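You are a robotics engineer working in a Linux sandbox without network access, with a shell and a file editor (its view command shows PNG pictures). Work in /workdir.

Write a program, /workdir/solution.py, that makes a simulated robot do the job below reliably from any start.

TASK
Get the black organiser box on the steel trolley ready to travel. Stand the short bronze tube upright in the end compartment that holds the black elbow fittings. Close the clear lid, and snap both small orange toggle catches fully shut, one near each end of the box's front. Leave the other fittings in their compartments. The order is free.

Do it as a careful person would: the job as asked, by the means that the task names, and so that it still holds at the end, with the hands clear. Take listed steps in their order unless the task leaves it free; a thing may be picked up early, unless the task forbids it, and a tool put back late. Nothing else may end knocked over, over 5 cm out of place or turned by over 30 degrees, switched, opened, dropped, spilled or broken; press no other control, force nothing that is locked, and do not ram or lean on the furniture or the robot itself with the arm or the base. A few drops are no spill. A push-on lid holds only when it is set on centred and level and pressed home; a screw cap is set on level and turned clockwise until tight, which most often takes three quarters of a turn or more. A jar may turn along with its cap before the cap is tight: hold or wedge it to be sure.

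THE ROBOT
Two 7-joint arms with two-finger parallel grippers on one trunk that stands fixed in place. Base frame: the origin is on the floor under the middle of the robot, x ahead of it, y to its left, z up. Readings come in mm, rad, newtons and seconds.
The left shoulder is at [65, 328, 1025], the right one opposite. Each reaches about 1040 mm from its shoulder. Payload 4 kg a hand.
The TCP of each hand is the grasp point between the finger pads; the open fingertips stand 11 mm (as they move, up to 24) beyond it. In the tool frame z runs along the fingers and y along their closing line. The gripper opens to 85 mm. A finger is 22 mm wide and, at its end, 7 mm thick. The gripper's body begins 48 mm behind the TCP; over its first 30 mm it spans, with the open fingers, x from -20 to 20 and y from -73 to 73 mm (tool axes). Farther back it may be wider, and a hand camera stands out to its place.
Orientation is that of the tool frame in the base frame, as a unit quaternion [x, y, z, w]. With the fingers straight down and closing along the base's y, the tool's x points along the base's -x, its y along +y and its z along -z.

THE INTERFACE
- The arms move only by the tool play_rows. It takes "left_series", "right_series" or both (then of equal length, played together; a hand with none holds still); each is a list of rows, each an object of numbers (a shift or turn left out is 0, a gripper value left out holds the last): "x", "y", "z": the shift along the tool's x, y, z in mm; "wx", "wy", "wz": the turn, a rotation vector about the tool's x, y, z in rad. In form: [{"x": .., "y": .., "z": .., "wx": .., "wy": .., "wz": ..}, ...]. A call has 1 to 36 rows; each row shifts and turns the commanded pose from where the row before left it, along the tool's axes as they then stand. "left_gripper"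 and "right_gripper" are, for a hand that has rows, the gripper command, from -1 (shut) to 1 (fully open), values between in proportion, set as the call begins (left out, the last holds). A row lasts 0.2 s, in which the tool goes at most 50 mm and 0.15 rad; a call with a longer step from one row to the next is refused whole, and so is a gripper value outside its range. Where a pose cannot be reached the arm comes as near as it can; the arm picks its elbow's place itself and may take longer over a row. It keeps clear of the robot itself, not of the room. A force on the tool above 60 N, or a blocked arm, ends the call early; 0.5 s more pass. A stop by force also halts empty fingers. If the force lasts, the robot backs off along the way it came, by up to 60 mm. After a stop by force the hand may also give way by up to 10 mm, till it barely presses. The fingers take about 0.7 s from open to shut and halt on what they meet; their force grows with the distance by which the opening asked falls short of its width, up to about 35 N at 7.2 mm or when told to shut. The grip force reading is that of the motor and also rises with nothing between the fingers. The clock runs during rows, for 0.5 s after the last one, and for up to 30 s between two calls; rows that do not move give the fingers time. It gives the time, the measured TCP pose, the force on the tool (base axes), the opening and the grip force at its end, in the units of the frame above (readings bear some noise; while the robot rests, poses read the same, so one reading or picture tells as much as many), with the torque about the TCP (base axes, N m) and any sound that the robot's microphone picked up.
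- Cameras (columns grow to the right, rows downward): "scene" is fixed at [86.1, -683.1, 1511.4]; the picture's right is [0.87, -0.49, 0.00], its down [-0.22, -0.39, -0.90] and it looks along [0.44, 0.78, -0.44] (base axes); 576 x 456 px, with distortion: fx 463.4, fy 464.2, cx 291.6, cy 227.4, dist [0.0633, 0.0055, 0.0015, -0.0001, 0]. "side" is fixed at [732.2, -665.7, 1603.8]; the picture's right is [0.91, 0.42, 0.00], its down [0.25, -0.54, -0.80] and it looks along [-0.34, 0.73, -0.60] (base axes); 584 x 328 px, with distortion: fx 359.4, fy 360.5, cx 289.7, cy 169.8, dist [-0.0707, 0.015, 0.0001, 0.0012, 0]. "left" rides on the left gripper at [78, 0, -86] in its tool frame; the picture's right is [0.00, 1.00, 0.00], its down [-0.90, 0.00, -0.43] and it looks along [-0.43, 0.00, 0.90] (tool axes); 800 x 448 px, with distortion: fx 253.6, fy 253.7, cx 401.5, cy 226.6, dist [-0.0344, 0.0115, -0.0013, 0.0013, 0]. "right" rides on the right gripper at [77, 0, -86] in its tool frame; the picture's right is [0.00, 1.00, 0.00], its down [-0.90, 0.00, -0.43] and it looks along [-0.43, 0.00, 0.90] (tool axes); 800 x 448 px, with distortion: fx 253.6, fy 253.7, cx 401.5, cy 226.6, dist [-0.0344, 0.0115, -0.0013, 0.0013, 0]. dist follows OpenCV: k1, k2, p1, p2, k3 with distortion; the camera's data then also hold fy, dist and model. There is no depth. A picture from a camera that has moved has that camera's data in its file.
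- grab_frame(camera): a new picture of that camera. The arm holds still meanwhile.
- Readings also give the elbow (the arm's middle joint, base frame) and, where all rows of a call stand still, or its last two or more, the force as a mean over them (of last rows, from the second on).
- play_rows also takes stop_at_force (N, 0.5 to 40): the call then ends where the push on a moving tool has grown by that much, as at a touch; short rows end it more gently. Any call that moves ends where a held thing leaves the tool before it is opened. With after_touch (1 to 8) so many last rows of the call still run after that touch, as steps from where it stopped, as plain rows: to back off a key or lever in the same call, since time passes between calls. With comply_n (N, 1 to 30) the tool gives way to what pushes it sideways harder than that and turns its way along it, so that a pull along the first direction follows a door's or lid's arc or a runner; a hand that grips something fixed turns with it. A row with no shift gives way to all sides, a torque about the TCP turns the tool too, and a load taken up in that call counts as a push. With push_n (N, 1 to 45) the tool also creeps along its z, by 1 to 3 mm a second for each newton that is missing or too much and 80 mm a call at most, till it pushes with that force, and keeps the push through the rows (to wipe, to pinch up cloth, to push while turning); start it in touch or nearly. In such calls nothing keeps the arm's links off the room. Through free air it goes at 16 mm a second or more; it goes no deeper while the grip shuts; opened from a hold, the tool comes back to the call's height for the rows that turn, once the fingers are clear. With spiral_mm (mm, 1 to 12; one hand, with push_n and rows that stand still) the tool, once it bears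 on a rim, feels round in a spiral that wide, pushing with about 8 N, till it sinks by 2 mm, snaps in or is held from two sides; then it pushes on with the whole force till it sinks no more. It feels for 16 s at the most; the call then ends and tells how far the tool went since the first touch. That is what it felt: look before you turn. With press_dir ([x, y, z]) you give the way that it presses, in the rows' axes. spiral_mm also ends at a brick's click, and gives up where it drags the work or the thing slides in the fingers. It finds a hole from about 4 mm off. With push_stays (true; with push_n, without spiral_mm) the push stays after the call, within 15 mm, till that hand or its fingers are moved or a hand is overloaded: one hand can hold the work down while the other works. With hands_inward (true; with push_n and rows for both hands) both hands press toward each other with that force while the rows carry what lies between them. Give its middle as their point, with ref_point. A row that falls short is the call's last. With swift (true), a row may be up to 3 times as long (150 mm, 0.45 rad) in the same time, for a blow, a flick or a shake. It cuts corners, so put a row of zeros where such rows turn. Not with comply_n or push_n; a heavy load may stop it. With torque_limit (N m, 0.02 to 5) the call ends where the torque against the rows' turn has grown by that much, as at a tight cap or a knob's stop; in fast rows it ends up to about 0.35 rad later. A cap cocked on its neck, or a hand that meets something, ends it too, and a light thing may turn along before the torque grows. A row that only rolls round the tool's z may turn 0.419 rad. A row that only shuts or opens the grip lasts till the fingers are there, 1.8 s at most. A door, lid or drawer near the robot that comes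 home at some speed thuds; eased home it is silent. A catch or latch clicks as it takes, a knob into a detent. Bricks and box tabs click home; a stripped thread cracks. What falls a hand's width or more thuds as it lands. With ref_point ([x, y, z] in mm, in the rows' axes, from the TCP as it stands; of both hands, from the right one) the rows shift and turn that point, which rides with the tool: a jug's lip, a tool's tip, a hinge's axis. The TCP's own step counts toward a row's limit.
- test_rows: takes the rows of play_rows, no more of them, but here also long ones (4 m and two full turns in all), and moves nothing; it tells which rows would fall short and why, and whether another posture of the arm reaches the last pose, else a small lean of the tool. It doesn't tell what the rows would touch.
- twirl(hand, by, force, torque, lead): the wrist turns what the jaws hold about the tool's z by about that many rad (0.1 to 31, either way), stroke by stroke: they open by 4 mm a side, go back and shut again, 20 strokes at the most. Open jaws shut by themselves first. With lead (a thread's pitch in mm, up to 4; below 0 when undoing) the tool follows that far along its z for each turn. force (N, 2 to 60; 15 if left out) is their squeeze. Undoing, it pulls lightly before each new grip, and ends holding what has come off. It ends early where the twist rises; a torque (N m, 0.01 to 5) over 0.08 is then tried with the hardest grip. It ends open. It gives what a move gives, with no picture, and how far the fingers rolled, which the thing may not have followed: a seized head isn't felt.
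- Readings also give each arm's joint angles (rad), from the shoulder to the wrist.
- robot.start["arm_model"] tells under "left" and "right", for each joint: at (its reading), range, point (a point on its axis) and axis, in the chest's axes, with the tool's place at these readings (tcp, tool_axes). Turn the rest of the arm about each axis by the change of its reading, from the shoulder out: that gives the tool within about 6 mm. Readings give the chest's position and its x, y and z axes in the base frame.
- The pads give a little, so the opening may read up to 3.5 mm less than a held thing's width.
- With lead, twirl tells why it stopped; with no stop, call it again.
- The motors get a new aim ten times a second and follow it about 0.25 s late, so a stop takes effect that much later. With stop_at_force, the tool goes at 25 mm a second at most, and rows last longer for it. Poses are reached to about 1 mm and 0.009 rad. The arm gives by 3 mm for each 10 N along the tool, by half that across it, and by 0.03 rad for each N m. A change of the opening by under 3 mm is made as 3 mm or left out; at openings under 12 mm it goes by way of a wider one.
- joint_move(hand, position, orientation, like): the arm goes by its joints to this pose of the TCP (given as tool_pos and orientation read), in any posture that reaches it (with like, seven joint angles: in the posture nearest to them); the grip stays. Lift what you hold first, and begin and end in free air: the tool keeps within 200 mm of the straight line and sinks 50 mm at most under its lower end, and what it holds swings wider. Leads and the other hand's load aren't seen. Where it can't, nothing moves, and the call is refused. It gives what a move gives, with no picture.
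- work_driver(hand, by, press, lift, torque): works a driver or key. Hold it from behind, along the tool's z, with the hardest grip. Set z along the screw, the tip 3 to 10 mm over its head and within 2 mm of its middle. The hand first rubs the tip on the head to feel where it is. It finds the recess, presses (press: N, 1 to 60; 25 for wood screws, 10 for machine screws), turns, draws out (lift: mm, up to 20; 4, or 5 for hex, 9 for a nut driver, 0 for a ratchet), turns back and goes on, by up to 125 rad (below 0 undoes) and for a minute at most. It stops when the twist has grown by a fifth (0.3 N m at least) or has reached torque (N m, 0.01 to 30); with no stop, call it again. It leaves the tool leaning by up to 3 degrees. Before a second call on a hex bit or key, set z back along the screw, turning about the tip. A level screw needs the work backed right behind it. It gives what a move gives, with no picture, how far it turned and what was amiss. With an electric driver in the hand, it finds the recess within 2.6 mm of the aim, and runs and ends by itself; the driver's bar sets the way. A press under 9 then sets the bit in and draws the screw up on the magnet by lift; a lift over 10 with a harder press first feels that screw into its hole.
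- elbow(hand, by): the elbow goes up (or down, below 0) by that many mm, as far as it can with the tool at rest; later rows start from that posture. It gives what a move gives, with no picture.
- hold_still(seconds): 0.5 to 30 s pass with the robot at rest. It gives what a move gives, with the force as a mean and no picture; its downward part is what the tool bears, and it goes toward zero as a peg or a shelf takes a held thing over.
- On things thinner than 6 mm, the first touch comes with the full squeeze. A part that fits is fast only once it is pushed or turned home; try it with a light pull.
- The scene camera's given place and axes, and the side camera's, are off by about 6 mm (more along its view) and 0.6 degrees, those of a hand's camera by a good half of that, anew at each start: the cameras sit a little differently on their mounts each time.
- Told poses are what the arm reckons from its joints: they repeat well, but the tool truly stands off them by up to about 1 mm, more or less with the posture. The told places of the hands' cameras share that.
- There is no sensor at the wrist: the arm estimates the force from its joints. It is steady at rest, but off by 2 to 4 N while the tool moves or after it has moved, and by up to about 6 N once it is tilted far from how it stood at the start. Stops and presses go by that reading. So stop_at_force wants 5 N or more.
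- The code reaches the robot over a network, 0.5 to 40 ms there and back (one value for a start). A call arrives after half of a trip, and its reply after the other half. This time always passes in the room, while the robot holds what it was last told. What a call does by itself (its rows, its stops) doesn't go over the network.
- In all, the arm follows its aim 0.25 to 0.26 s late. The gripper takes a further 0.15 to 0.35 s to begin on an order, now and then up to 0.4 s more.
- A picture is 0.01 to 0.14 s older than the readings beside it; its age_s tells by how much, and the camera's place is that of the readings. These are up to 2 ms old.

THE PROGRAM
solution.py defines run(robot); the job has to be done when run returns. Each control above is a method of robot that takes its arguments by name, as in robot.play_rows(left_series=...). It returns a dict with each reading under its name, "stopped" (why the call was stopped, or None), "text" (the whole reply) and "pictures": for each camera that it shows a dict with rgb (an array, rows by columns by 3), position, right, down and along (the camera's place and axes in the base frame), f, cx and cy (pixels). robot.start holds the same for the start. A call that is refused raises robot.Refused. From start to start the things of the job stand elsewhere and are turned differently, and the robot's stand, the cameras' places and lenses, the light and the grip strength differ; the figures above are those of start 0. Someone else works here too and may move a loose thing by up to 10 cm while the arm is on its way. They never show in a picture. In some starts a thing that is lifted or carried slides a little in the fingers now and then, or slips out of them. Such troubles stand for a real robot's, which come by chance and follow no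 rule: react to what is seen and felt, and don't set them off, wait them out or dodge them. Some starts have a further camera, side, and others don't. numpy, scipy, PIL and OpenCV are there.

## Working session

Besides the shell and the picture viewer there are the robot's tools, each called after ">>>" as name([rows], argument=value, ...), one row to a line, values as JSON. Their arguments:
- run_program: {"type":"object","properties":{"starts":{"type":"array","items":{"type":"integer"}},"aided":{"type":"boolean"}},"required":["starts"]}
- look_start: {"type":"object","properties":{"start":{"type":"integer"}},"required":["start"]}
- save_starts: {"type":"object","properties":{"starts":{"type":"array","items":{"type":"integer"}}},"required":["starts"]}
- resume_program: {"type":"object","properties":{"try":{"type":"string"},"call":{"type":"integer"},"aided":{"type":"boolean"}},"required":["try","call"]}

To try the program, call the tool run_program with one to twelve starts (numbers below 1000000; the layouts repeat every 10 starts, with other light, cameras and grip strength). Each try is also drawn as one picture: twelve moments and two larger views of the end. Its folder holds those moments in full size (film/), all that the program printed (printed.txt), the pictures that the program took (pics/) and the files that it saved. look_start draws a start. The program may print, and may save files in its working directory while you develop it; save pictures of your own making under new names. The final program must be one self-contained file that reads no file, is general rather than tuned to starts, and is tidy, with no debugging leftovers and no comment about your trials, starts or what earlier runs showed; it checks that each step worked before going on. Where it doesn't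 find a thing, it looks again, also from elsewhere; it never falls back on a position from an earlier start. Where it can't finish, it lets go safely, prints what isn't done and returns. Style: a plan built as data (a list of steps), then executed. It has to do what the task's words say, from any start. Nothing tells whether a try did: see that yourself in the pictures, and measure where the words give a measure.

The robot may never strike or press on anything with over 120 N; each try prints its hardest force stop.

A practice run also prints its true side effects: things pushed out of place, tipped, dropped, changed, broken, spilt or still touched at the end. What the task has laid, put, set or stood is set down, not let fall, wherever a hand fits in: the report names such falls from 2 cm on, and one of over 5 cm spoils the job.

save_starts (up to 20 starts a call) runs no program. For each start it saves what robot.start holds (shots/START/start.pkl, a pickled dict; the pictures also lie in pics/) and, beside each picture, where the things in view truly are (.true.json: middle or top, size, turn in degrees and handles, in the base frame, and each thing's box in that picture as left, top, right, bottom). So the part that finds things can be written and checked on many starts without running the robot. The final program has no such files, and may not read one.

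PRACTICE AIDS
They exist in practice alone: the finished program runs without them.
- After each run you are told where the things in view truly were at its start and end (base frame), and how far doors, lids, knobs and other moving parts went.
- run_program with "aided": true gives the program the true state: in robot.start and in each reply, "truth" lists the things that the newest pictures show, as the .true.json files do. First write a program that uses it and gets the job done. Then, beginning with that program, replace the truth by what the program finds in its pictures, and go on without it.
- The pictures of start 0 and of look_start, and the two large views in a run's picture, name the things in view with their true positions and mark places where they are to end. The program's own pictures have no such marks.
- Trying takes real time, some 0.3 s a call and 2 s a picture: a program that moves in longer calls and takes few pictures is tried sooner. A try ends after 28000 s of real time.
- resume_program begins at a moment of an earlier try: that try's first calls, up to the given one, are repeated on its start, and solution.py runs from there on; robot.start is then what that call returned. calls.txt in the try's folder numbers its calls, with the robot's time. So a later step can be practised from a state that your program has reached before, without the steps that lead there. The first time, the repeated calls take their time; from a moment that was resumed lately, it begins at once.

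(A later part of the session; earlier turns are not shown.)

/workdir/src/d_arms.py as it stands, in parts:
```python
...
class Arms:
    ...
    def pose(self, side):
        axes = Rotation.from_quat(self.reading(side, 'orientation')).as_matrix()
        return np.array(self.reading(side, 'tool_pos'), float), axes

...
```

```bash
cd /workdir; cat > lg.sh <<'E'
#!/bin/bash
# lg.sh run from to
awk -v a=$2 -v b=$3 '/^[0-9]+ /{n=$1} n>=a&&n<=b' runs/$1/log.txt | sed 's/, axis=array(\[0., 0., 1.\]))//; s/; the commanded pose.*//; s/ lid=75.0//; s/ near=45.[01] far=45.[01]//; s/<stand_tube//; s/\.0\b//g' | cut -c1-${4:-210}
E
chmod +x lg.sh; ./lg.sh 009_start1 27 62; echo; ./lg.sh 009_start3 33 76; echo; grep -n -B3 -A3 "fell short" runs/009_start9/log.txt | head -12 | cut -c1-600
```

```text
27 TEST reaches<choose_grasp<g every row is in reach
   > choose_grasp (-21, 40)
   > free_spot [ 48. -98.   4.]
28 t=45.3 grip<pick_tube r [466, 191.5, 1041.4] F=[0.4, 0.3, -0.1] o=44.3 j=[0.9, 0.5, -0.3, 1.4, 0.9, 0.8, -1.2] 
29 t=47.9 pick_tube r [529.4, 230.4, 1013.8] F=[1.2, -0.3, 1.6] o=44.3 j=[1.1, 1.1, -0.1, 0.3, 0.8, 1.7, -1.4] 
30 t=50.6 pick_tube r [529.5, 229.4, 978.8] F=[-0.4, -0.9, -0.2] o=44.3 j=[1.1, 1.1, -0.1, 0.4, 0.8, 1.6, -1.5] 
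31 PIC pick_tube bush=([541, 224, 931], 135, 0) box=([566, 10, 942], -6, 0)
   > see_tube Tube(middle=array([541.6, 224.6, 928.3])
32 t=51.8 pick_tube r [529.5, 229.4, 978.7] F=[-0.4, -0.8, -0.3] o=44.3 j=[1.1, 1.1, -0.1, 0.4, 0.8, 1.6, -1.5] 
33 t=54.4 pick_tube r [530, 228.9, 948.5] F=[0.7, -0.1, -0.1] o=44.3 j=[1.1, 1.1, -0.1, 0.5, 0.8, 1.5, -1.6] 
34 PIC pick_tube bush=([541, 224, 931], 135, 0) box=([566, 10, 942], -6, 0)
   > see_tube Tube(middle=array([541.4, 224.2, 928.3])
35 t=55.6 pick_tube r [529.9, 228.9, 948.6] F=[0.7, 0, -0.1] o=44.3 j=[1.1, 1.1, -0.1, 0.5, 0.8, 1.5, -1.6] 
36 t=56.9 grip<pick_tube r [528.9, 229.1, 950.9] F=[-0.4, -2.4, 3.2] o=22.7 j=[1.1, 1.1, -0.1, 0.5, 0.8, 1.5, -1.6] 
37 t=58.8 pick_tube r [529.3, 228.9, 1011.4] F=[-0.4, -0.2, -0.2] o=22.3 j=[1.1, 1.2, -0.1, 0.3, 0.8, 1.7, -1.4] 
38 t=60.9 carry_to_box r [499.2, 54.1, 1016.2] F=[1, -0.1, -0.1] o=0 j=[0.9, 0.5, -0.2, 1.5, 0.9, 1.1, -1.7] ['stopped in row 7 (right hand): the held thing left the tool
## stand the tube in it: stopped in row 7 (right hand): the held thing left the tool
39 t=65.8 withdraw<get_ready r [380.9, -335, 1129.8] F=[0.7, 0.9, 0.5] o=0 j=[0.7, -0.3, 0.5, 1.9, 0.2, 1.2, -0.2] 
40 t=68.4 make_ready<withdraw<get_ready r [379.9, -335.4, 1130.3] F=[0.2, 0.2, 0.3] o=0 j=[-0.1, -0.2, -0, 1.8, -0, 1.2, 0] 
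41 t=70.7 withdraw<get_ready l [379.7, 335, 1130.1] F=[1.2, 1.2, 1.5] o=85.3 j=[-0, -0.2, 0, 1.9, -0, 1.2, 0] 
42 t=71.5 make_ready<withdraw<get_ready l [379.7, 335.2, 1130.2] F=[1.3, 1.3, 1.5] o=85.3 j=[-0, -0.2, 0, 1.9, -0, 1.2, 0] 
43 t=73.7 get_ready l [300, 479.7, 1129.8] F=[1.6, -0.5, 0.7] o=85.3 j=[-0.2, -0.1, 0.3, 1.7, 0, 1.6, 0.2] 
44 t=75.4 grip<get_ready r [379.8, -335.5, 1130.3] F=[0.3, 1.4, 1.8] o=85 j=[-0.1, -0.2, -0, 1.8, -0, 1.2, 0] 
45 t=76.1 grip r [379.8, -335.5, 1130.3] F=[0.4, 1.5, 1.6] o=85 j=[-0.1, -0.2, -0, 1.8, -0, 1.2, 0] 
46 t=79.7 locate_box r [375.1, 32.4, 1107.2] F=[1.7, 1.3, -2.3] o=85 j=[0.6, 0.4, -0.9, 1.5, 0.9, 1.4, -1.7] 
47 PIC locate_box bush=([517, 154, 935], -155, 100) box=([566, 10, 942], -6, 0)
   > guess_box [572.2   9.7 917.3  -6.3  45.   45. ]
48 t=81.3 locate_box r [398.3, 29, 1037.2] F=[-1.4, 0.5, -0.1] o=85 j=[0.4, 0.5, -0.9, 1.6, 0.8, 1.3, -1.7] 
49 PIC locate_box bush=([517, 154, 935], -155, 100) box=([566, 10, 942], -6, 0)
   > fit_box [573.    9.3 917.3  -6.4  42.9  42.8] [-1.5 -0.8  8.4 -0.2 -0.  -0.2] 0.76
50 t=83.4 look_into r [427.3, -79.9, 1077.2] F=[0.5, -0.9, -0.5] o=85 j=[0, 0.2, -1, 1.7, 0.7, 1.2, -1.4] 
51 PIC look_into bush=([517, 154, 935], -155, 100) box=([566, 10, 942], -6, 0)
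52 t=86.4 find_tube r [444, 194.8, 1118.2] F=[-1.3, -0.4, -2] o=85 j=[0.7, 0.7, -0.9, 1.1, 1.1, 1.4, -1.3] 
53 PIC find_tube bush=([517, 154, 935], -155, 100) box=([566, 10, 942], -6, 0)
   > see_tube Tube(middle=array([520.3, 150.4, 932.3])
54 TEST reaches<inspect_tube every row is in reach
55 t=88.2 inspect_tube r [445.4, 116.8, 1045.5] F=[-0.8, 0.5, -0.6] o=85 j=[0.4, 0.5, -1, 1.7, 1.2, 1, -1.5] 
56 PIC inspect_tube bush=([517, 154, 935], -155, 100) box=([566, 10, 942], -6, 0)
   > see_tube Tube(middle=array([520.5, 154.5, 932.3])
57 TEST reaches<choose_grasp<g every row is in reach
   > choose_grasp (69, 30)
   > free_spot [ 39. -95.   4.]
58 t=91.5 grip<pick_tube r [445.4, 117, 1045.5] F=[-0.6, 0.6, -0.6] o=44.6 j=[0.4, 0.5, -1, 1.7, 1.2, 1, -1.4] 
59 t=93.8 pick_tube r [517.7, 146.7, 1020.1] F=[0.7, 3.4, 1.6] o=44.6 j=[0.1, 0.9, -1.3, 1.3, 1, 1, -0.2] 
60 t=96.5 pick_tube r [516.9, 146.1, 985.2] F=[1.1, -0.8, -0.5] o=44.6 j=[0.1, 1, -1.3, 1.4, 1, 1, -0.2] 
61 PIC pick_tube bush=([517, 154, 935], -155, 100) box=([566, 10, 942], -6, 0)
   > see_tube Tube(middle=array([516.1, 152. , 932.3])
62 t=97.7 pick_tube r [512.5, 143, 985.1] F=[3, 0.9, -1.2] o=44.6 j=[0.1, 0.9, -1.3, 1.4, 1, 1, -0.2] 

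33 t=55.9 pick_tube r [558.1, 199.2, 949.2] F=[-1.6, -1.6, 0.7] o=43.9 j=[0.9, 0.7, -0, 1.4, 0.6, 0.4, -0.9] 
34 PIC pick_tube bush=([568, 205, 931], -116, 0) box=([577, -70, 942], 0, 0)
   > see_tube Tube(middle=array([569. , 204.8, 928.7])
35 t=57.1 pick_tube r [557.8, 198.1, 949.2] F=[-2.5, 0.2, 1.7] o=43.9 j=[0.9, 0.7, -0, 1.4, 0.6, 0.4, -0.9] 
36 t=58.2 grip<pick_tube r [557.8, 198.1, 949.1] F=[-2.3, -0.1, 2.1] o=26.5 j=[0.9, 0.7, -0, 1.4, 0.6, 0.4, -0.9] 
37 t=60.1 pick_tube r [558.4, 198.6, 1011.6] F=[-1.4, -1.6, -2.6] o=26.5 j=[0.9, 0.6, -0.1, 1.3, 0.6, 0.6, -0.8] 
38 t=62.8 carry_to_box r [511.7, -97.6, 1018.4] F=[-1.3, -0.8, 0.2] o=0 j=[0.9, 0.2, 0.2, 2, 0.8, 0.4, -1.2] ['stopped in row 11 (right hand): the held thing left the tool
## stand the tube in it: stopped in row 11 (right hand): the held thing left the tool
39 t=66.7 withdraw<get_ready r [379.3, -335.3, 1130.5] F=[-2.1, -0.6, 0.7] o=0 j=[1, -0.4, 0.7, 1.9, 0.4, 1.3, -0.4] 
40 t=70.1 make_ready<withdraw<get_ready r [379.5, -335, 1130] F=[-2.3, -1.5, 1.1] o=0 j=[-0, -0.2, -0, 1.9, -0, 1.2, 0] 
41 t=72.5 withdraw<get_ready l [379.8, 334, 1130] F=[0.2, -0.9, 1.7] o=85.1 j=[-0, -0.2, 0, 1.9, -0, 1.2, 0] 
42 t=73.3 make_ready<withdraw<get_ready l [379.8, 335.4, 1130.1] F=[0.4, -1.2, 1.8] o=85.1 j=[-0, -0.2, 0, 1.8, -0, 1.2, 0] 
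43 t=75.4 get_ready l [300.7, 479.4, 1130.3] F=[-0.3, -1.3, -0.9] o=85.1 j=[-0.2, -0.1, 0.3, 1.7, 0, 1.6, 0.2] 
44 t=77.2 grip<get_ready r [379.7, -335.1, 1130.2] F=[-2, -1.7, 2.4] o=85.1 j=[-0, -0.2, -0, 1.8, -0, 1.2, 0] 
45 t=77.9 grip r [379.7, -335.1, 1130.2] F=[-2.1, -1.7, 2.4] o=85.1 j=[-0, -0.2, -0, 1.8, -0, 1.2, 0] 
46 t=80.7 locate_box r [384.5, -70.5, 1109.5] F=[-1.9, -1.8, 0.4] o=85.1 j=[0.1, 0, -1, 1.8, 0.6, 1.1, -1.3] 
47 PIC locate_box bush=([562, -50, 935], 28, 180) box=([577, -70, 942], 0, 0)
   > guess_box [583.7 -68.4 917.7   0.4  45.   45. ]
48 t=82.3 locate_box r [408.8, -69.6, 1036.4] F=[-1.2, -1.7, 1.2] o=85.1 j=[0.1, 0.2, -1, 1.8, 0.7, 1, -1.3] 
49 PIC locate_box bush=([562, -50, 935], 28, 180) box=([577, -70, 942], 0, 0)
   > fit_box [584.3 -69.8 917.7   0.3  43.6  43.2] [-1.7  1.7 -0.4 -0.1 -0.1 -0.1] 0.76
50 t=84.5 look_into r [450.1, -175.4, 1079.2] F=[-2, -1.4, 0.4] o=85.1 j=[-0.4, 0, -0.9, 1.9, 0.3, 0.9, -0.7] 
51 PIC look_into bush=([562, -50, 935], 28, 180) box=([577, -70, 942], 0, 0)
52 t=87.5 find_tube r [433.1, 99.3, 1117.2] F=[-3, -0.5, -1.3] o=85.1 j=[0.4, 0.4, -1, 1.5, 0.9, 1.2, -1.2] 
53 PIC find_tube bush=([562, -50, 935], 28, 180) box=([577, -70, 942], 0, 0)
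   > see_tube Tube(middle=array([569.8, -57.1, 932.7])
54 TEST reaches<inspect_tube every row is in reach
55 t=90 inspect_tube r [490.7, -78.7, 1046.1] F=[-1.8, -0.1, -0.4] o=85.1 j=[-0.1, 0.2, -0.9, 2, 0.9, 0.6, -1.1] 
56 PIC inspect_tube bush=([562, -50, 935], 28, 180) box=([577, -70, 942], 0, 0)
   > see_tube Tube(middle=array([568.3, -48.2, 932.7])
57 TEST reaches<choose_grasp<g every row is in reach
   > choose_grasp (75, 40)
   > free_spot [ 45. -98.   4.]
58 t=93.1 grip<pick_tube r [490.7, -78.5, 1046.2] F=[-1.9, -0.3, -0.6] o=44.5 j=[-0.1, 0.2, -0.9, 2, 0.9, 0.6, -1.1] 
59 t=95.8 pick_tube r [565.4, -60.1, 1017.9] F=[-0.1, -1.4, 1.1] o=44.5 j=[-0.5, 1, -1.6, 1.6, 0.8, 0.9, 0.4] 
60 t=98.5 pick_tube r [565.5, -60.8, 983] F=[0.9, -2.1, 2.4] o=44.5 j=[-0.5, 1.1, -1.5, 1.6, 0.8, 0.8, 0.3] 
61 PIC pick_tube bush=([562, -50, 935], 28, 180) box=([577, -70, 942], 0, 0)
   > see_tube Tube(middle=array([563.3, -48.4, 932.7])
62 t=99.7 pick_tube r [559.4, -60.3, 982.5] F=[-0.7, -0.5, 0] o=44.5 j=[-0.6, 1.1, -1.5, 1.7, 0.8, 0.8, 0.3] 
63 t=102.3 pick_tube r [560.1, -60.2, 953] F=[0.7, 0.4, 1.1] o=44.5 j=[-0.5, 1.1, -1.5, 1.7, 0.9, 0.7, 0.3] 
64 PIC pick_tube bush=([562, -50, 935], 28, 180) box=([577, -70, 942], 0, 0)
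   > see_tube Tube(middle=array([564.1, -48. , 932.7])
65 t=103.4 pick_tube r [561.5, -61, 952.9] F=[-0.1, -0.8, 0] o=44.5 j=[-0.5, 1.1, -1.5, 1.7, 0.9, 0.8, 0.3] 
66 t=104.8 grip<pick_tube r [561.4, -60.9, 953.2] F=[-0.1, -0.7, 0.8] o=25.9 j=[-0.5, 1.1, -1.5, 1.7, 0.9, 0.8, 0.3] 
67 t=106.5 pick_tube r [560.2, -59.5, 1011.5] F=[0.2, 0.5, -1.4] o=25.9 j=[-0.6, 1, -1.6, 1.6, 0.8, 0.9, 0.3] 
68 t=109.6 carry_to_box r [499.6, -168.7, 1022] F=[-1.5, -0.3, 0.1] o=25.9 j=[-0.1, 0.1, -0.8, 2.1, 1, 0.6, -1.4] 
69 PIC carry_to_box bush=([510, -169, 1004], -61, 180) box=([577, -70, 942], 0, 0)
   > fit_box [584.9 -70.2 917.7   0.3  43.6  43.2] [-1.7  1.7 -0.4 -0.1 -0.1 -0.1] 0.98
70 t=111.5 set_down r [593.2, -167.9, 1011.3] F=[-1, -0.7, -0.4] o=25.9 j=[-0.1, 0.4, -0.7, 1.9, 1.1, 0.6, -1.3] 
71 t=113.3 set_down r [616, -167.2, 982.7] F=[-2.8, -2, -0.3] o=25.9 j=[-0, 0.4, -0.6, 1.9, 1.2, 0.6, -1.4] 
72 t=115.2 set_down r [617.2, -167.4, 962.7] F=[-2.1, -0.1, 0.7] o=25.9 j=[-0, 0.5, -0.6, 1.9, 1.4, 0.6, -1.6] 
73 t=117.7 set_down r [617.5, -168, 954.6] F=[-4, -2.2, 5.9] o=25.9 j=[-0, 0.5, -0.6, 1.9, 1.4, 0.5, -1.6] 
74 t=119.6 grip<set_down r [617.2, -167.9, 954.6] F=[-3.1, -0.4, 0.8] o=33.7 j=[-0, 0.5, -0.6, 1.9, 1.4, 0.5, -1.6] 
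75 t=121.9 set_down r [591.7, -167.5, 1008.6] F=[-2.2, -0.3, -0.4] o=33.7 j=[-0.1, 0.4, -0.7, 1.9, 1.1, 0.6, -1.4] 
76 t=123.6 grip<tube_stands r [591.7, -167.5, 1008.4] F=[-2.1, -0.2, -0.5] o=84.8 j=[-0.1, 0.4, -0.7, 1.9, 1.1, 0.6, -1.4] 

126-102 t=198.8 make_ready<withdraw<snap_catch l [379.7, 335.6, 1129.8] F=[1.4, 2.4, -0.4] o=0.0 j=[-0.0, -0.2, -0.0, 1.9, -0.0, 1.2, 0.0] 
127-103 t=199.6 grip<snap_catch l [379.6, 334.8, 1130.1] F=[1.3, 2.6, -0.9] o=0.0 j=[-0.0, -0.2, -0.0, 1.9, -0.0, 1.2, 0.0] 
128-104 t=204.6 snap_catch l [731.8, -38.2, 1036.7] F=[-1.1, 2.3, -2.2] o=0.0 j=[0.6, 1.1, -0.3, 0.0, 0.4, 1.6, -0.4] ['left hand out of reach, approached as far as the arm can: row 20 (row 20: joint 4 at its end (1 is at the shoulder); short by 18.0 mm and 0.0 rad)']
129:## snap the left catch: the left hand fell short of its aim
130-105 t=205.3 make_ready<withdraw<get_ready r [380.2, -334.8, 1129.9] F=[0.3, -0.5, -0.9] o=0.0 j=[-0.1, -0.2, -0.0, 1.8, -0.0, 1.2, 0.0] 
131-106 t=211.3 withdraw<get_ready l [381.0, 336.1, 1128.3] F=[1.2, -0.3, -0.5] o=0.0 j=[0.2, -0.2, 0.2, 1.9, 0.1, 1.2, -0.0] 
132-107 t=212.6 make_ready<withdraw<get_ready l [379.8, 334.7, 1129.8] F=[1.2, 1.0, -1.7] o=0.0 j=[-0.1, -0.2, -0.0, 1.9, -0.0, 1.2, 0.0] 
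--
138-113 t=222.0 make_ready<withdraw<snap_catch l [379.9, 334.7, 1129.8] F=[0.3, 0.9, -0.6] o=0.0 j=[-0.1, -0.2, -0.0, 1.9, -0.0, 1.2, 0.0] 
139-114 t=222.7 grip<snap_catch l [379.9, 334.7, 1129.7] F=[0.4, 0.9, -0.5] o=0.0 j=[-0.1, -0.2, -0.0, 1.9, -0.0, 1.2, 0.0] 
140-115 t=227.7 snap_catch l [733.9, -36.1, 1036.6] F=[0.2, 1.1, 0.9] o=0.0 j=[0.6, 1.1, -0.3, 0.0, 0.4, 1.7, -0.4] ['left hand out of reach, approached as far as the arm can: row 20 (row 20: joint 4 at its end (1 is at the shoulder); short by 17.0 mm and 0.0 rad)']
141:## snap the left catch: the left hand fell short of its aim
```

```bash
cd /workdir; ls; ls src runs; wc -l src/*; cat src/a_model.py src/b_vision.py
```

```text
build.sh
cam.py
clean.py
dims.pkl
dv.py
exp1.py
exp2.py
exp3.py
exp4.py
fitdev.py
kin.py
lg.sh
lib.py
lib2.py
mont.py
pics
pr.sh
runs
shots
solution.py
src
start0
t1.py
t2.py
t3.py
t4.py
t5.py
t6.py
t7.py
truth.py
vis.py
runs:
002_start0
003_start0
004_start0
005_start0
006_start0
007_start1
007_start2
007_start4
007_start5
007_start7
007_start9
008_start0
009_start1
009_start2
009_start3
009_start6
009_start8
009_start9

src:
a_model.py
b_vision.py
c_tube.py
d_arms.py
e_job.py
f_plan.py
z_dev.py
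  138 src/a_model.py
  195 src/b_vision.py
   48 src/c_tube.py
  102 src/d_arms.py
  316 src/e_job.py
   35 src/f_plan.py
   51 src/z_dev.py
  885 total
"""Get the organiser box ready to travel: tube in with the elbows, lid closed, both catches snapped.

Lengths are in mm and angles in degrees. The box frame has its origin under the middle of the box,
x toward the hinge, y to the left and z up. Sides are -1 for the right end and +1 for the left.
"""
import itertools
from collections import namedtuple

import cv2
import numpy as np
from scipy.ndimage import map_coordinates
from scipy.optimize import least_squares
from scipy.spatial import ConvexHull, cKDTree
from scipy.spatial.transform import Rotation

RIGHT, LEFT = -1, 1
HANDS = {RIGHT: 'right', LEFT: 'left'}
UP = np.array([0., 0., 1.])

# The organiser, as (x, y, z) extents in its own frame; catch and lid parts about their pivots.
BODY = (-109.8, 108.9), (-164.4, 164.4), (0, 44.1)
HANDLE = (-123.1, -113.3), (-76.3, 76.3), (20.9, 39.8)
CATCH_PLATE = (-13.6, -10.8), (-26.9, 26.9), (-13.4, 35.2)
CATCH_HOOK = (-13.9, 0.4), (-27.9, 27.9), (31.9, 34.9)
CATCH_X, CATCH_Y, CATCH_Z = -106, 125, 30
LID = (-223, 0), (-165, 165), (0, 13)
HINGE = np.array([112., 0., 46.])
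LID_TOP, FLOOR, DIVIDER_Y = 60, 4, 54.5

# The tube: a flange at its foot and a narrower barrel.
TUBE_HEIGHT, FLANGE_RADIUS, BARREL_RADIUS = 22, 14, 10


class Trouble(Exception):
    """Something did not go as planned; the message says what."""


# ---------------------------------------------------------------------------------------- geometry

def turn(axis, degrees):
    return Rotation.from_euler(axis, degrees, degrees=True).as_matrix()


def heading(yaw):
    return turn('z', yaw)[:, 0]


def bearing(vector):
    return np.degrees(np.arctan2(vector[1], vector[0]))


def aim(yaw, tilt, roll=0):
    """Tool axes with the fingers leaning from straight down toward the heading yaw, camera ahead."""
    return turn('z', yaw) @ turn('y', -tilt) @ np.diag([1., -1., -1.]) @ turn('z', roll)


def finger_reach(opening):
    """How far the fingertips stand beyond the TCP; they swing forward on their links as they close."""
    return np.sqrt(57.5 ** 2 - (opening / 2 - 5.7) ** 2) - 33


def tips_at(point, axes, opening=0):
    """The tool pose that puts the middle between the fingertips on a point."""
    return point - finger_reach(opening) * axes[:, 2], axes


def shifted(pose, shift):
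    return pose[0] + shift, pose[1]


def corners(extents):
    return np.array(list(itertools.product(*extents)), float)


def filled(extents, spacing=5):
    return corners([np.linspace(a, b, int(np.ceil((b - a) / spacing)) + 1) for a, b in extents])


def hand_balls(opening):
    """The gripper as balls (x, y, z, radius) about the middle between its fingertips."""
    balls = [(0, 0, -95, 24), (0, 0, -140, 42), (0, 0, -200, 48)]
    balls += [(76, y, -122, 21) for y in (-15, 15)]
    for side in (-1, 1):
        balls += [(x, side * (opening / 2 + 3.5), z, 4) for x in (-7, 0, 7) for z in (-4, -12, -20, -28, -36)]
        balls += [(0, side * (opening / 2 + out), z, r) for out, z, r in ((8, -48, 13), (16, -64, 16))]
        balls.append((0, side * 48, -92, 21))
    return np.array(balls)


def clearance(obstacles, pose, opening):
    """The least gap between the gripper at this pose and a tree of obstacle points."""
    place, axes = pose
    balls = hand_balls(opening)
    centres = place + (balls[:, :3] + (0, 0, finger_reach(opening))) @ axes.T
    return np.min(obstacles.query(centres)[0] - balls[:, 3])


class Box:
    """The organiser's pose and shape. The state is x, y, z, yaw and the angles of the two catches."""

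    def __init__(self, state):
        self.state = np.array(state, float)
        self.origin, self.yaw = self.state[:3], self.state[3]
        self.axes = turn('z', self.yaw)
        self.catch = {RIGHT: self.state[4], LEFT: self.state[5]}

    def world(self, points):
        return self.origin + np.asarray(points, float) @ self.axes.T

    def at(self, x, y, z):
        return self.world((x, y, z))

    def local(self, points):
        return (points - self.origin) @ self.axes

    def on_lid(self, angle, points):
        return self.world(HINGE + np.asarray(points, float) @ turn('y', angle).T)

    def on_catch(self, side, angle, points):
        return self.world(np.asarray(points, float) @ turn('y', -angle).T + (CATCH_X, side * CATCH_Y, CATCH_Z))

    def orange_parts(self, sample=corners):
        return [self.world(sample(HANDLE))] + [self.on_catch(side, self.catch[side], sample(part))
                                               for side in HANDS for part in (CATCH_PLATE, CATCH_HOOK)]

    def contains(self, point):
        x, y, _ = self.local(point)
        return abs(x) < BODY[0][1] and abs(y) < BODY[1][1]

    def solid_points(self, lid_angle):
        """Points on the walls, the dividers, the lid, the handle and the catches."""
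        length, width, height = BODY
        walls = [((x, x), width, height) for x in length]
        walls += [(length, (y, y), height) for y in (*width, -DIVIDER_Y, DIVIDER_Y)]
        return np.vstack([self.world(filled(wall)) for wall in walls] + self.orange_parts(filled)
                         + [self.on_lid(lid_angle, filled(LID))])


# ------------------------------------------------------------------------------------------ vision

FINGER_ROW = 245  # the fingers fill the hand camera's picture below this row


class View:
    """A hand camera picture. The mount is the camera's error of place and axes, in its own axes."""

    def __init__(self, picture, mount):
        self.picture = picture
        self.matrix = np.array([[picture['f'], 0, picture['cx']], [0, picture['fy'], picture['cy']], [0, 0, 1.]])
        self.distortion = np.array(picture['dist'], float)
        self.set_mount(mount)
        rgb = picture['rgb'].astype('f4')
        upper = rgb[:FINGER_ROW].reshape(-1, 3)
        white = np.median(upper[upper.mean(1) >= np.percentile(upper.mean(1), 45)], axis=0)
        red, green, blue = cv2.split(cv2.GaussianBlur(rgb * (200 / white), (0, 0), 0.7))
        self.grey, self.warmth = (red + green + blue) / 3, red - blue
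        strong = (self.warmth > 0.5 * red) & (self.warmth > 30)
        reddish = green - blue < 0.59 * self.warmth
        self.orange, self.bronze = strong & reddish, strong & ~reddish & (green < red)
        self.blue = (-self.warmth > 0.55 * blue) & (blue > 70)

    def set_mount(self, mount):
        told = np.array([self.picture[key] for key in ('right', 'down', 'along')]).T
        self.place = np.array(self.picture['position']) + told @ mount[:3]
        self.axes = told @ Rotation.from_rotvec(mount[3:], degrees=True).as_matrix()

    def project(self, points):
        seen = (points - self.place) @ self.axes
        seen[:, 2] = np.maximum(seen[:, 2], 0.3 * np.hypot(seen[:, 0], seen[:, 1]))
        return cv2.projectPoints(seen, np.zeros(3), np.zeros(3), self.matrix, self.distortion)[0][:, 0]

    def at_height(self, pixels, z):
        """Where the rays of these pixels meet the level z."""
        flat = cv2.undistortPoints(np.array(pixels, float).reshape(-1, 1, 2), self.matrix, self.distortion)[:, 0]
        rays = np.c_[flat, np.ones(len(flat))] @ self.axes.T
        return self.place + rays * ((z - self.place[2]) / np.minimum(rays[:, 2], -1e-3))[:, None]

    def shows(self, pixels):
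        return np.all((pixels > 3) & (pixels < (self.grey.shape[1] - 4, FINGER_ROW)), axis=1)

    def outline(self, solid, spacing):
        """Samples of a convex solid's outline: their weights on its corners, pixels and outward normals."""
        seen = (solid - self.place) @ self.axes
        hull = ConvexHull(seen[:, :2] / np.maximum(seen[:, 2:], 1)).vertices
        unit, weights, along = np.eye(len(solid)), [], []
        for a, b in zip(hull, np.roll(hull, -1)):
            for share in np.linspace(0, 1, int(np.linalg.norm(solid[a] - solid[b]) / spacing) + 2)[1:-1]:
                weights.append(unit[a] * (1 - share) + unit[b] * share)
                along.append(solid[b] - solid[a])
        weights = np.array(weights)
        pixels = self.project(weights @ solid)
        tangent = self.project(weights @ solid + 0.01 * np.array(along)) - pixels
        normals = tangent[:, ::-1] * (1, -1) / np.maximum(np.linalg.norm(tangent, axis=1), 1e-9)[:, None]
        keep = self.shows(pixels)
        return weights[keep], pixels[keep], normals[keep]


def sample(image, pixels):
    return map_coordinates(image.astype('f4'), [pixels[..., 1], pixels[..., 0]], order=1, mode='nearest')


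def blobs(mask, least):
    """The pixels (column, row) of each patch of a mask that is large enough, largest first."""
    _, labels, stats, _ = cv2.connectedComponentsWithStats(mask.astype('u1'))
    sizes = stats[:, cv2.CC_STAT_AREA]
    return [np.argwhere(labels == k)[:, ::-1] for k in np.argsort(-sizes) if k and sizes[k] >= least]


def orange_overlap(view, box):
    """How well the box's orange parts, drawn into the picture, agree with its orange pixels."""
    drawn = np.zeros(view.orange.shape, 'u1')
    for part in box.orange_parts():
        cv2.fillConvexPoly(drawn, cv2.convexHull(np.round(view.project(part)).astype('i4')), 1)
    return np.count_nonzero(drawn & view.orange) / max(np.count_nonzero(drawn | view.orange), 1)


def guess_box(view, table=None):
    """A rough box from the bright orange patch that best passes for its handle, or None.

    The handle's known length gives the height of the trolley's top, if that is not known yet.
    """
    if not view.orange.any():
        return None
    bright = view.orange & (view.warmth > 0.5 * np.percentile(view.warmth[view.orange], 90))
    guesses = []
    for patch in blobs(bright, 100)[:5]:
        rays = view.at_height(patch, view.place[2] - 1) - view.place
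        along = np.linalg.svd(rays - rays.mean(0), full_matrices=False)[2][0]
        drop = np.ptp(HANDLE[1]) / np.ptp(rays @ along) + 3 if table is None else view.place[2] - table - 35
        yaw = bearing(along * np.sign(along[1])) - 90
        origin = view.place + drop * rays.mean(0) - turn('z', yaw) @ (np.mean(HANDLE[0]), 0, 35)
        guesses += [Box([*origin, yaw, *angles]) for angles in itertools.product(range(0, 70, 15), repeat=2)]
    best = max(guesses, key=lambda box: orange_overlap(view, box), default=None)
    return best if best and orange_overlap(view, best) > 0.3 else None


def find_edges(view, solid, dark, reach):
    """The picture's edges within reach of a dark or orange solid's outline, and how many were sought."""
    weights, pixels, normals = view.outline(solid, 12 if dark else 6)
    offsets = np.arange(-reach - 2, reach + 2.1, 0.5)
    across = pixels[:, None] + offsets[None, :, None] * normals[:, None]
    grey, warmth, orange = (sample(image, across) for image in (view.grey, view.warmth, view.orange))
    if dark:
        profile, plausible = -grey, (grey[:, :-8] < 70) & (grey[:, 8:] > 85) & (warmth[:, 8:] < 40)
    else:
        profile, plausible = warmth, (orange[:, :-8] > 0.5) & ((orange[:, 8:] < 0.5) | (warmth[:, 8:] < 0.5 * warmth[:, :-8]))
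    drop, offsets = profile[:, 3:-5] - profile[:, 5:-3], offsets[4:-4]
    score = plausible * drop * (1 - 0.5 * np.abs(offsets) / reach)
    best = np.clip(score.argmax(1), 1, len(offsets) - 2)
    before, peak, after = (drop[np.arange(len(best)), best + k] for k in (-1, 0, 1))
    offset = offsets[best] + 0.25 * np.clip((after - before) / np.maximum(2 * peak - before - after, 1e-3), -2, 2)
    found = score.max(1) > 10
    return weights[found], (pixels + offset[:, None] * normals)[found], normals[found], len(found)


def fit_box(views, box, mount, calibrate=False, body=True):
    """Fit the box's outline to the pictures; with calibrate, also its height and the camera's mount.

    Returns the box, the mount and the share of the outline that lies on edges of the pictures.
    """
    loose = 1 if calibrate else 1e-3
    spread = np.r_[30, 30, 30 * loose, 10, 30, 30, loose * np.array([1.5, 1.5, 2, 0.18, 0.18, 0.18])]
    start, change = np.r_[box.state, mount], np.zeros(12)

    def pose(change):
        state = start + change * spread
        for view in views:
            view.set_mount(state[6:])
        model = Box(state[:6])
        return [model.world(corners(BODY))] * body + model.orange_parts()

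    def misses(change):
        solids = pose(change)
        return np.concatenate([np.sum((view.project(weights @ solids[k]) - pixels) * normals, axis=1)
                               for view, k, weights, pixels, normals, _ in edges if len(pixels)] + [[]])

    def costs(change):
        miss, scale = misses(change), reach / 4
        return np.r_[np.sign(miss) * scale * np.sqrt(np.log1p((miss / scale) ** 2)), change]

    for reach in (12, 8, 4, 3):
        edges = [(view, k, *find_edges(view, solid, body and k == 0, reach))
                 for k, solid in enumerate(pose(change)) for view in views]
        change = least_squares(costs, change, diff_step=None, max_nfev=8).x
    support = np.sum(np.abs(misses(change)) < 1.5) / max(sum(edge[-1] for edge in edges), 1)
    state = start + change * spread
    return Box(state[:6]), state[6:], support


def lid_covers(view, box):
    """Whether the milky lid hides the dark inside of the box."""
    pixels = view.project(box.world(filled(((-90, 90), (-145, 145), (40, 40)), 10)))
    return np.mean(sample(view.grey, pixels[view.shows(pixels)]) < 70) < 0.05


def lid_angle(views, box):
    """The angle at which the open lid's outline lies best on colour edges."""
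    def contrast(angle):
        steps = []
        for view in views:
            _, pixels, normals = view.outline(box.on_lid(angle, corners(LID)), 8)
            inner, outer = pixels - 2 * normals, pixels + 2 * normals
            steps.append(np.clip(sample(view.warmth, outer) - sample(view.warmth, inner), -12, 12))
        return np.mean(np.concatenate(steps))

    return max(range(15, 106), key=contrast)


def elbow_side(view, box):
    """The end whose blue collars are seen edge-on, as those of lying elbows are, or None."""
    votes = dict.fromkeys(HANDS, 0)
    for patch in blobs(view.blue, 10):
        points = box.local(view.at_height(patch, box.origin[2] + 20))
        x, y, _ = points.mean(0)
        if abs(x) < BODY[0][1] and DIVIDER_Y < abs(y) < BODY[1][1]:
            narrow, wide = np.linalg.eigvalsh(np.cov(points[:, :2].T))
            votes[np.sign(y)] += 1 if wide > 3 * narrow else -1
    best = max(votes, key=votes.get)
    return best if votes[best] > max(votes[-best], 0) else None


def clutter(view, levels):
    """Points at these levels on the rays of all sharp edges, save the tube's: whatever may be in the way."""
    smooth = cv2.GaussianBlur(view.grey, (0, 0), 1)
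    slope = np.hypot(cv2.Sobel(smooth, -1, 1, 0), cv2.Sobel(smooth, -1, 0, 1)) / 8
    sharp = (slope > 6) | view.blue
    for patch in blobs(view.bronze, 30):
        tube = cv2.fillConvexPoly(np.zeros(sharp.shape, 'u1'), cv2.convexHull(patch.astype('i4')), 1)
        sharp &= cv2.dilate(tube, np.ones((13, 13), 'u1')) == 0
    pixels = np.argwhere(sharp[:FINGER_ROW])[:, ::-1]
    return np.vstack([view.at_height(pixels, z) for z in levels]) if len(pixels) else np.empty((0, 3))
```

```bash
cd /workdir; cat src/c_tube.py src/d_arms.py
```

```text
Tube = namedtuple('Tube', 'middle axis')  # the axis points from the flange to the barrel's end


def tube_rims(tube):
    across = np.linalg.svd(tube.axis[None])[2][1:]
    around = np.radians(np.arange(0, 360, 15))
    ring = np.c_[np.cos(around), np.sin(around)] @ across
    rims = (-0.5, FLANGE_RADIUS), (-0.37, FLANGE_RADIUS), (0.5, BARREL_RADIUS)
    return np.vstack([tube.middle + level * TUBE_HEIGHT * tube.axis + radius * ring for level, radius in rims])


def centroid(polygon):
    moments = cv2.moments(polygon)
    return np.array([moments['m10'], moments['m01']]) / moments['m00']


def fit_tube(view, box, outline, axis=UP):
    """Place a tube with this axis so that it fills the outline; also gives how well it does."""
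    level = box.origin[2] + TUBE_HEIGHT / 2
    level += FLOOR * box.contains(view.at_height(centroid(outline), level)[0])
    seen = view.at_height(centroid(outline), level)[0]
    tube = Tube(seen, axis)
    for _ in range(3):
        drawn = cv2.convexHull(view.project(tube_rims(tube)).astype('f4'))
        tube = Tube(tube.middle + seen - view.at_height(centroid(drawn), level)[0], axis)
    shared = cv2.intersectConvexConvex(outline, drawn)[0]
    return tube, shared / (cv2.contourArea(outline) + cv2.contourArea(drawn) - shared)


def tube_outline(view, box):
    """The outline of the bronze patch near the box that is most like the tube in size and shape, or None."""
    whole = cv2.morphologyEx(view.bronze.astype('u1'), cv2.MORPH_CLOSE, np.ones((5, 5), 'u1'))
    best, likeness = None, 0.35
    for patch in blobs(whole, 50):
        warmth = view.warmth[patch[:, 1], patch[:, 0]]
        outline = cv2.convexHull(patch[warmth > 0.4 * np.percentile(warmth, 90)].astype('f4'))
        if patch.min() > 0 and patch[:, 0].max() < whole.shape[1] - 1 and cv2.contourArea(outline) > 30:
            tube, match = fit_tube(view, box, outline)
            if match > likeness and np.linalg.norm(tube.middle - box.origin) < 650:
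                best, likeness = outline, match
    return best


def see_tube(view, box):
    outline = tube_outline(view, box)
    return None if outline is None else fit_tube(view, box, outline)[0]


# ------------------------------------------------------------------------------------------ motion

ROWS_PER_CALL = 36
STILL = {'x': 0.0}
BENT_ARM = [0, 0, 0, 1.7, 0, 1.1, 0]  # elbow up, and the wrist turned so that the camera is ahead
READY = {RIGHT: (np.array([380., -335., 1130.]), aim(0, 20)), LEFT: (np.array([380., 335., 1130.]), aim(0, 20))}
ASIDE = np.array([300., 480., 1130.]), aim(20, 0)


def poses_along(start, way, step, sweep=0.12):
    """Poses on straight lines from the start through the way, at most step mm and sweep rad apart."""
    poses = []
    for (place, axes), (goal, goal_axes) in zip([start, *way], way):
        rotation = Rotation.from_matrix(axes.T @ goal_axes).as_rotvec()
        count = int(max(np.linalg.norm(goal - place) / step, np.linalg.norm(rotation) / sweep)) + 1
        poses += [(place + (goal - place) * share, axes @ Rotation.from_rotvec(rotation * share).as_matrix())
                  for share in np.arange(1, count + 1) / count]
    return poses


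def rows_through(start, poses):
    rows = []
    for (place, axes), (goal, goal_axes) in zip([start, *poses], poses):
        change = np.r_[(goal - place) @ axes, Rotation.from_matrix(axes.T @ goal_axes).as_rotvec()]
        rows.append(dict(zip(('x', 'y', 'z', 'wx', 'wy', 'wz'), change.tolist())))
    return rows


class Arms:
    """Moves the hands through poses (place, axes), keeping track of what each was last told."""

    def __init__(self, robot):
        self.robot, self.reply = robot, robot.start
        self.told = {side: self.pose(side) for side in HANDS}

    def reading(self, side, name):
        return self.reply[f'{HANDS[side]}_{name}']

    def pose(self, side):
        axes = Rotation.from_quat(self.reading(side, 'orientation')).as_matrix()
        return np.array(self.reading(side, 'tool_pos'), float), axes

    def tips(self, side):
        place, axes = self.pose(side)
        return place + finger_reach(self.reading(side, 'opening')) * axes[:, 2]

    def heard(self, sound):
        return any('heard' in line and sound in line for line in self.reply['text'].splitlines())

    def play(self, series, **options):
        """Play each hand's rows. Gives whether a touch that was asked for has ended them."""
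        for first in range(0, max(map(len, series.values())), ROWS_PER_CALL):
            part = {f'{HANDS[side]}_series': rows[first:first + ROWS_PER_CALL] for side, rows in series.items()}
            self.reply = self.robot.play_rows(**part, **options)
            if self.reply['stopped']:
                self.told.update({side: self.pose(side) for side in series})
                if 'stop_at_force' in options and 'asked' in self.reply['stopped']:
                    return True
                raise Trouble(self.reply['stopped'])
        return False

    def move(self, side, way, step=30, touch=None, loaded=False):
        """Go through the poses and come to rest. Gives whether a force of touch N ended it early.

        A loaded hand is held off its aim by what it presses on, so its readings do not correct the aim.
        """
        rows = rows_through(self.told[side], poses_along(self.told[side], way, step)) + [STILL] * 2
        if self.play({side: rows}, **({'stop_at_force': touch} if touch else {})):
            return True
        self.told[side] = way[-1] if loaded else self.pose(side)
        if np.linalg.norm(self.told[side][0] - way[-1][0]) > 10:
            raise Trouble(f'the {HANDS[side]} hand fell short of its aim')
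        return False

    def move_both(self, goals, count):
        """Take both loaded hands straight to their goals in the same number of rows."""
        series = {}
        for side, goal in goals.items():
            shift = goal[0] - self.told[side][0]
            poses = [shifted(self.told[side], shift * k / count) for k in range(1, count + 1)]
            series[side] = rows_through(self.told[side], poses) + [STILL] * 2
            self.told[side] = poses[-1]
        self.play(series)

    def grip(self, side, opening):
        self.play({side: [STILL]}, **{f'{HANDS[side]}_gripper': opening / 42.5 - 1})

    def reaches(self, side, way):
        rows = rows_through(self.told[side], way)
        return 'every row is in reach' in self.robot.test_rows(**{f'{HANDS[side]}_series': rows})['text']

    def make_ready(self, side):
        """Go to the ready pose by the joints, which undoes any drift of the elbow and the wrist."""
        place, axes = READY[side]
        self.reply = self.robot.joint_move(hand=HANDS[side], position=place.tolist(), like=BENT_ARM,
                                           orientation=Rotation.from_matrix(axes).as_quat().tolist())
        self.told[side] = self.pose(side)

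    def picture(self):
        return self.robot.grab_frame(camera=HANDS[RIGHT])['pictures'][HANDS[RIGHT]]
```

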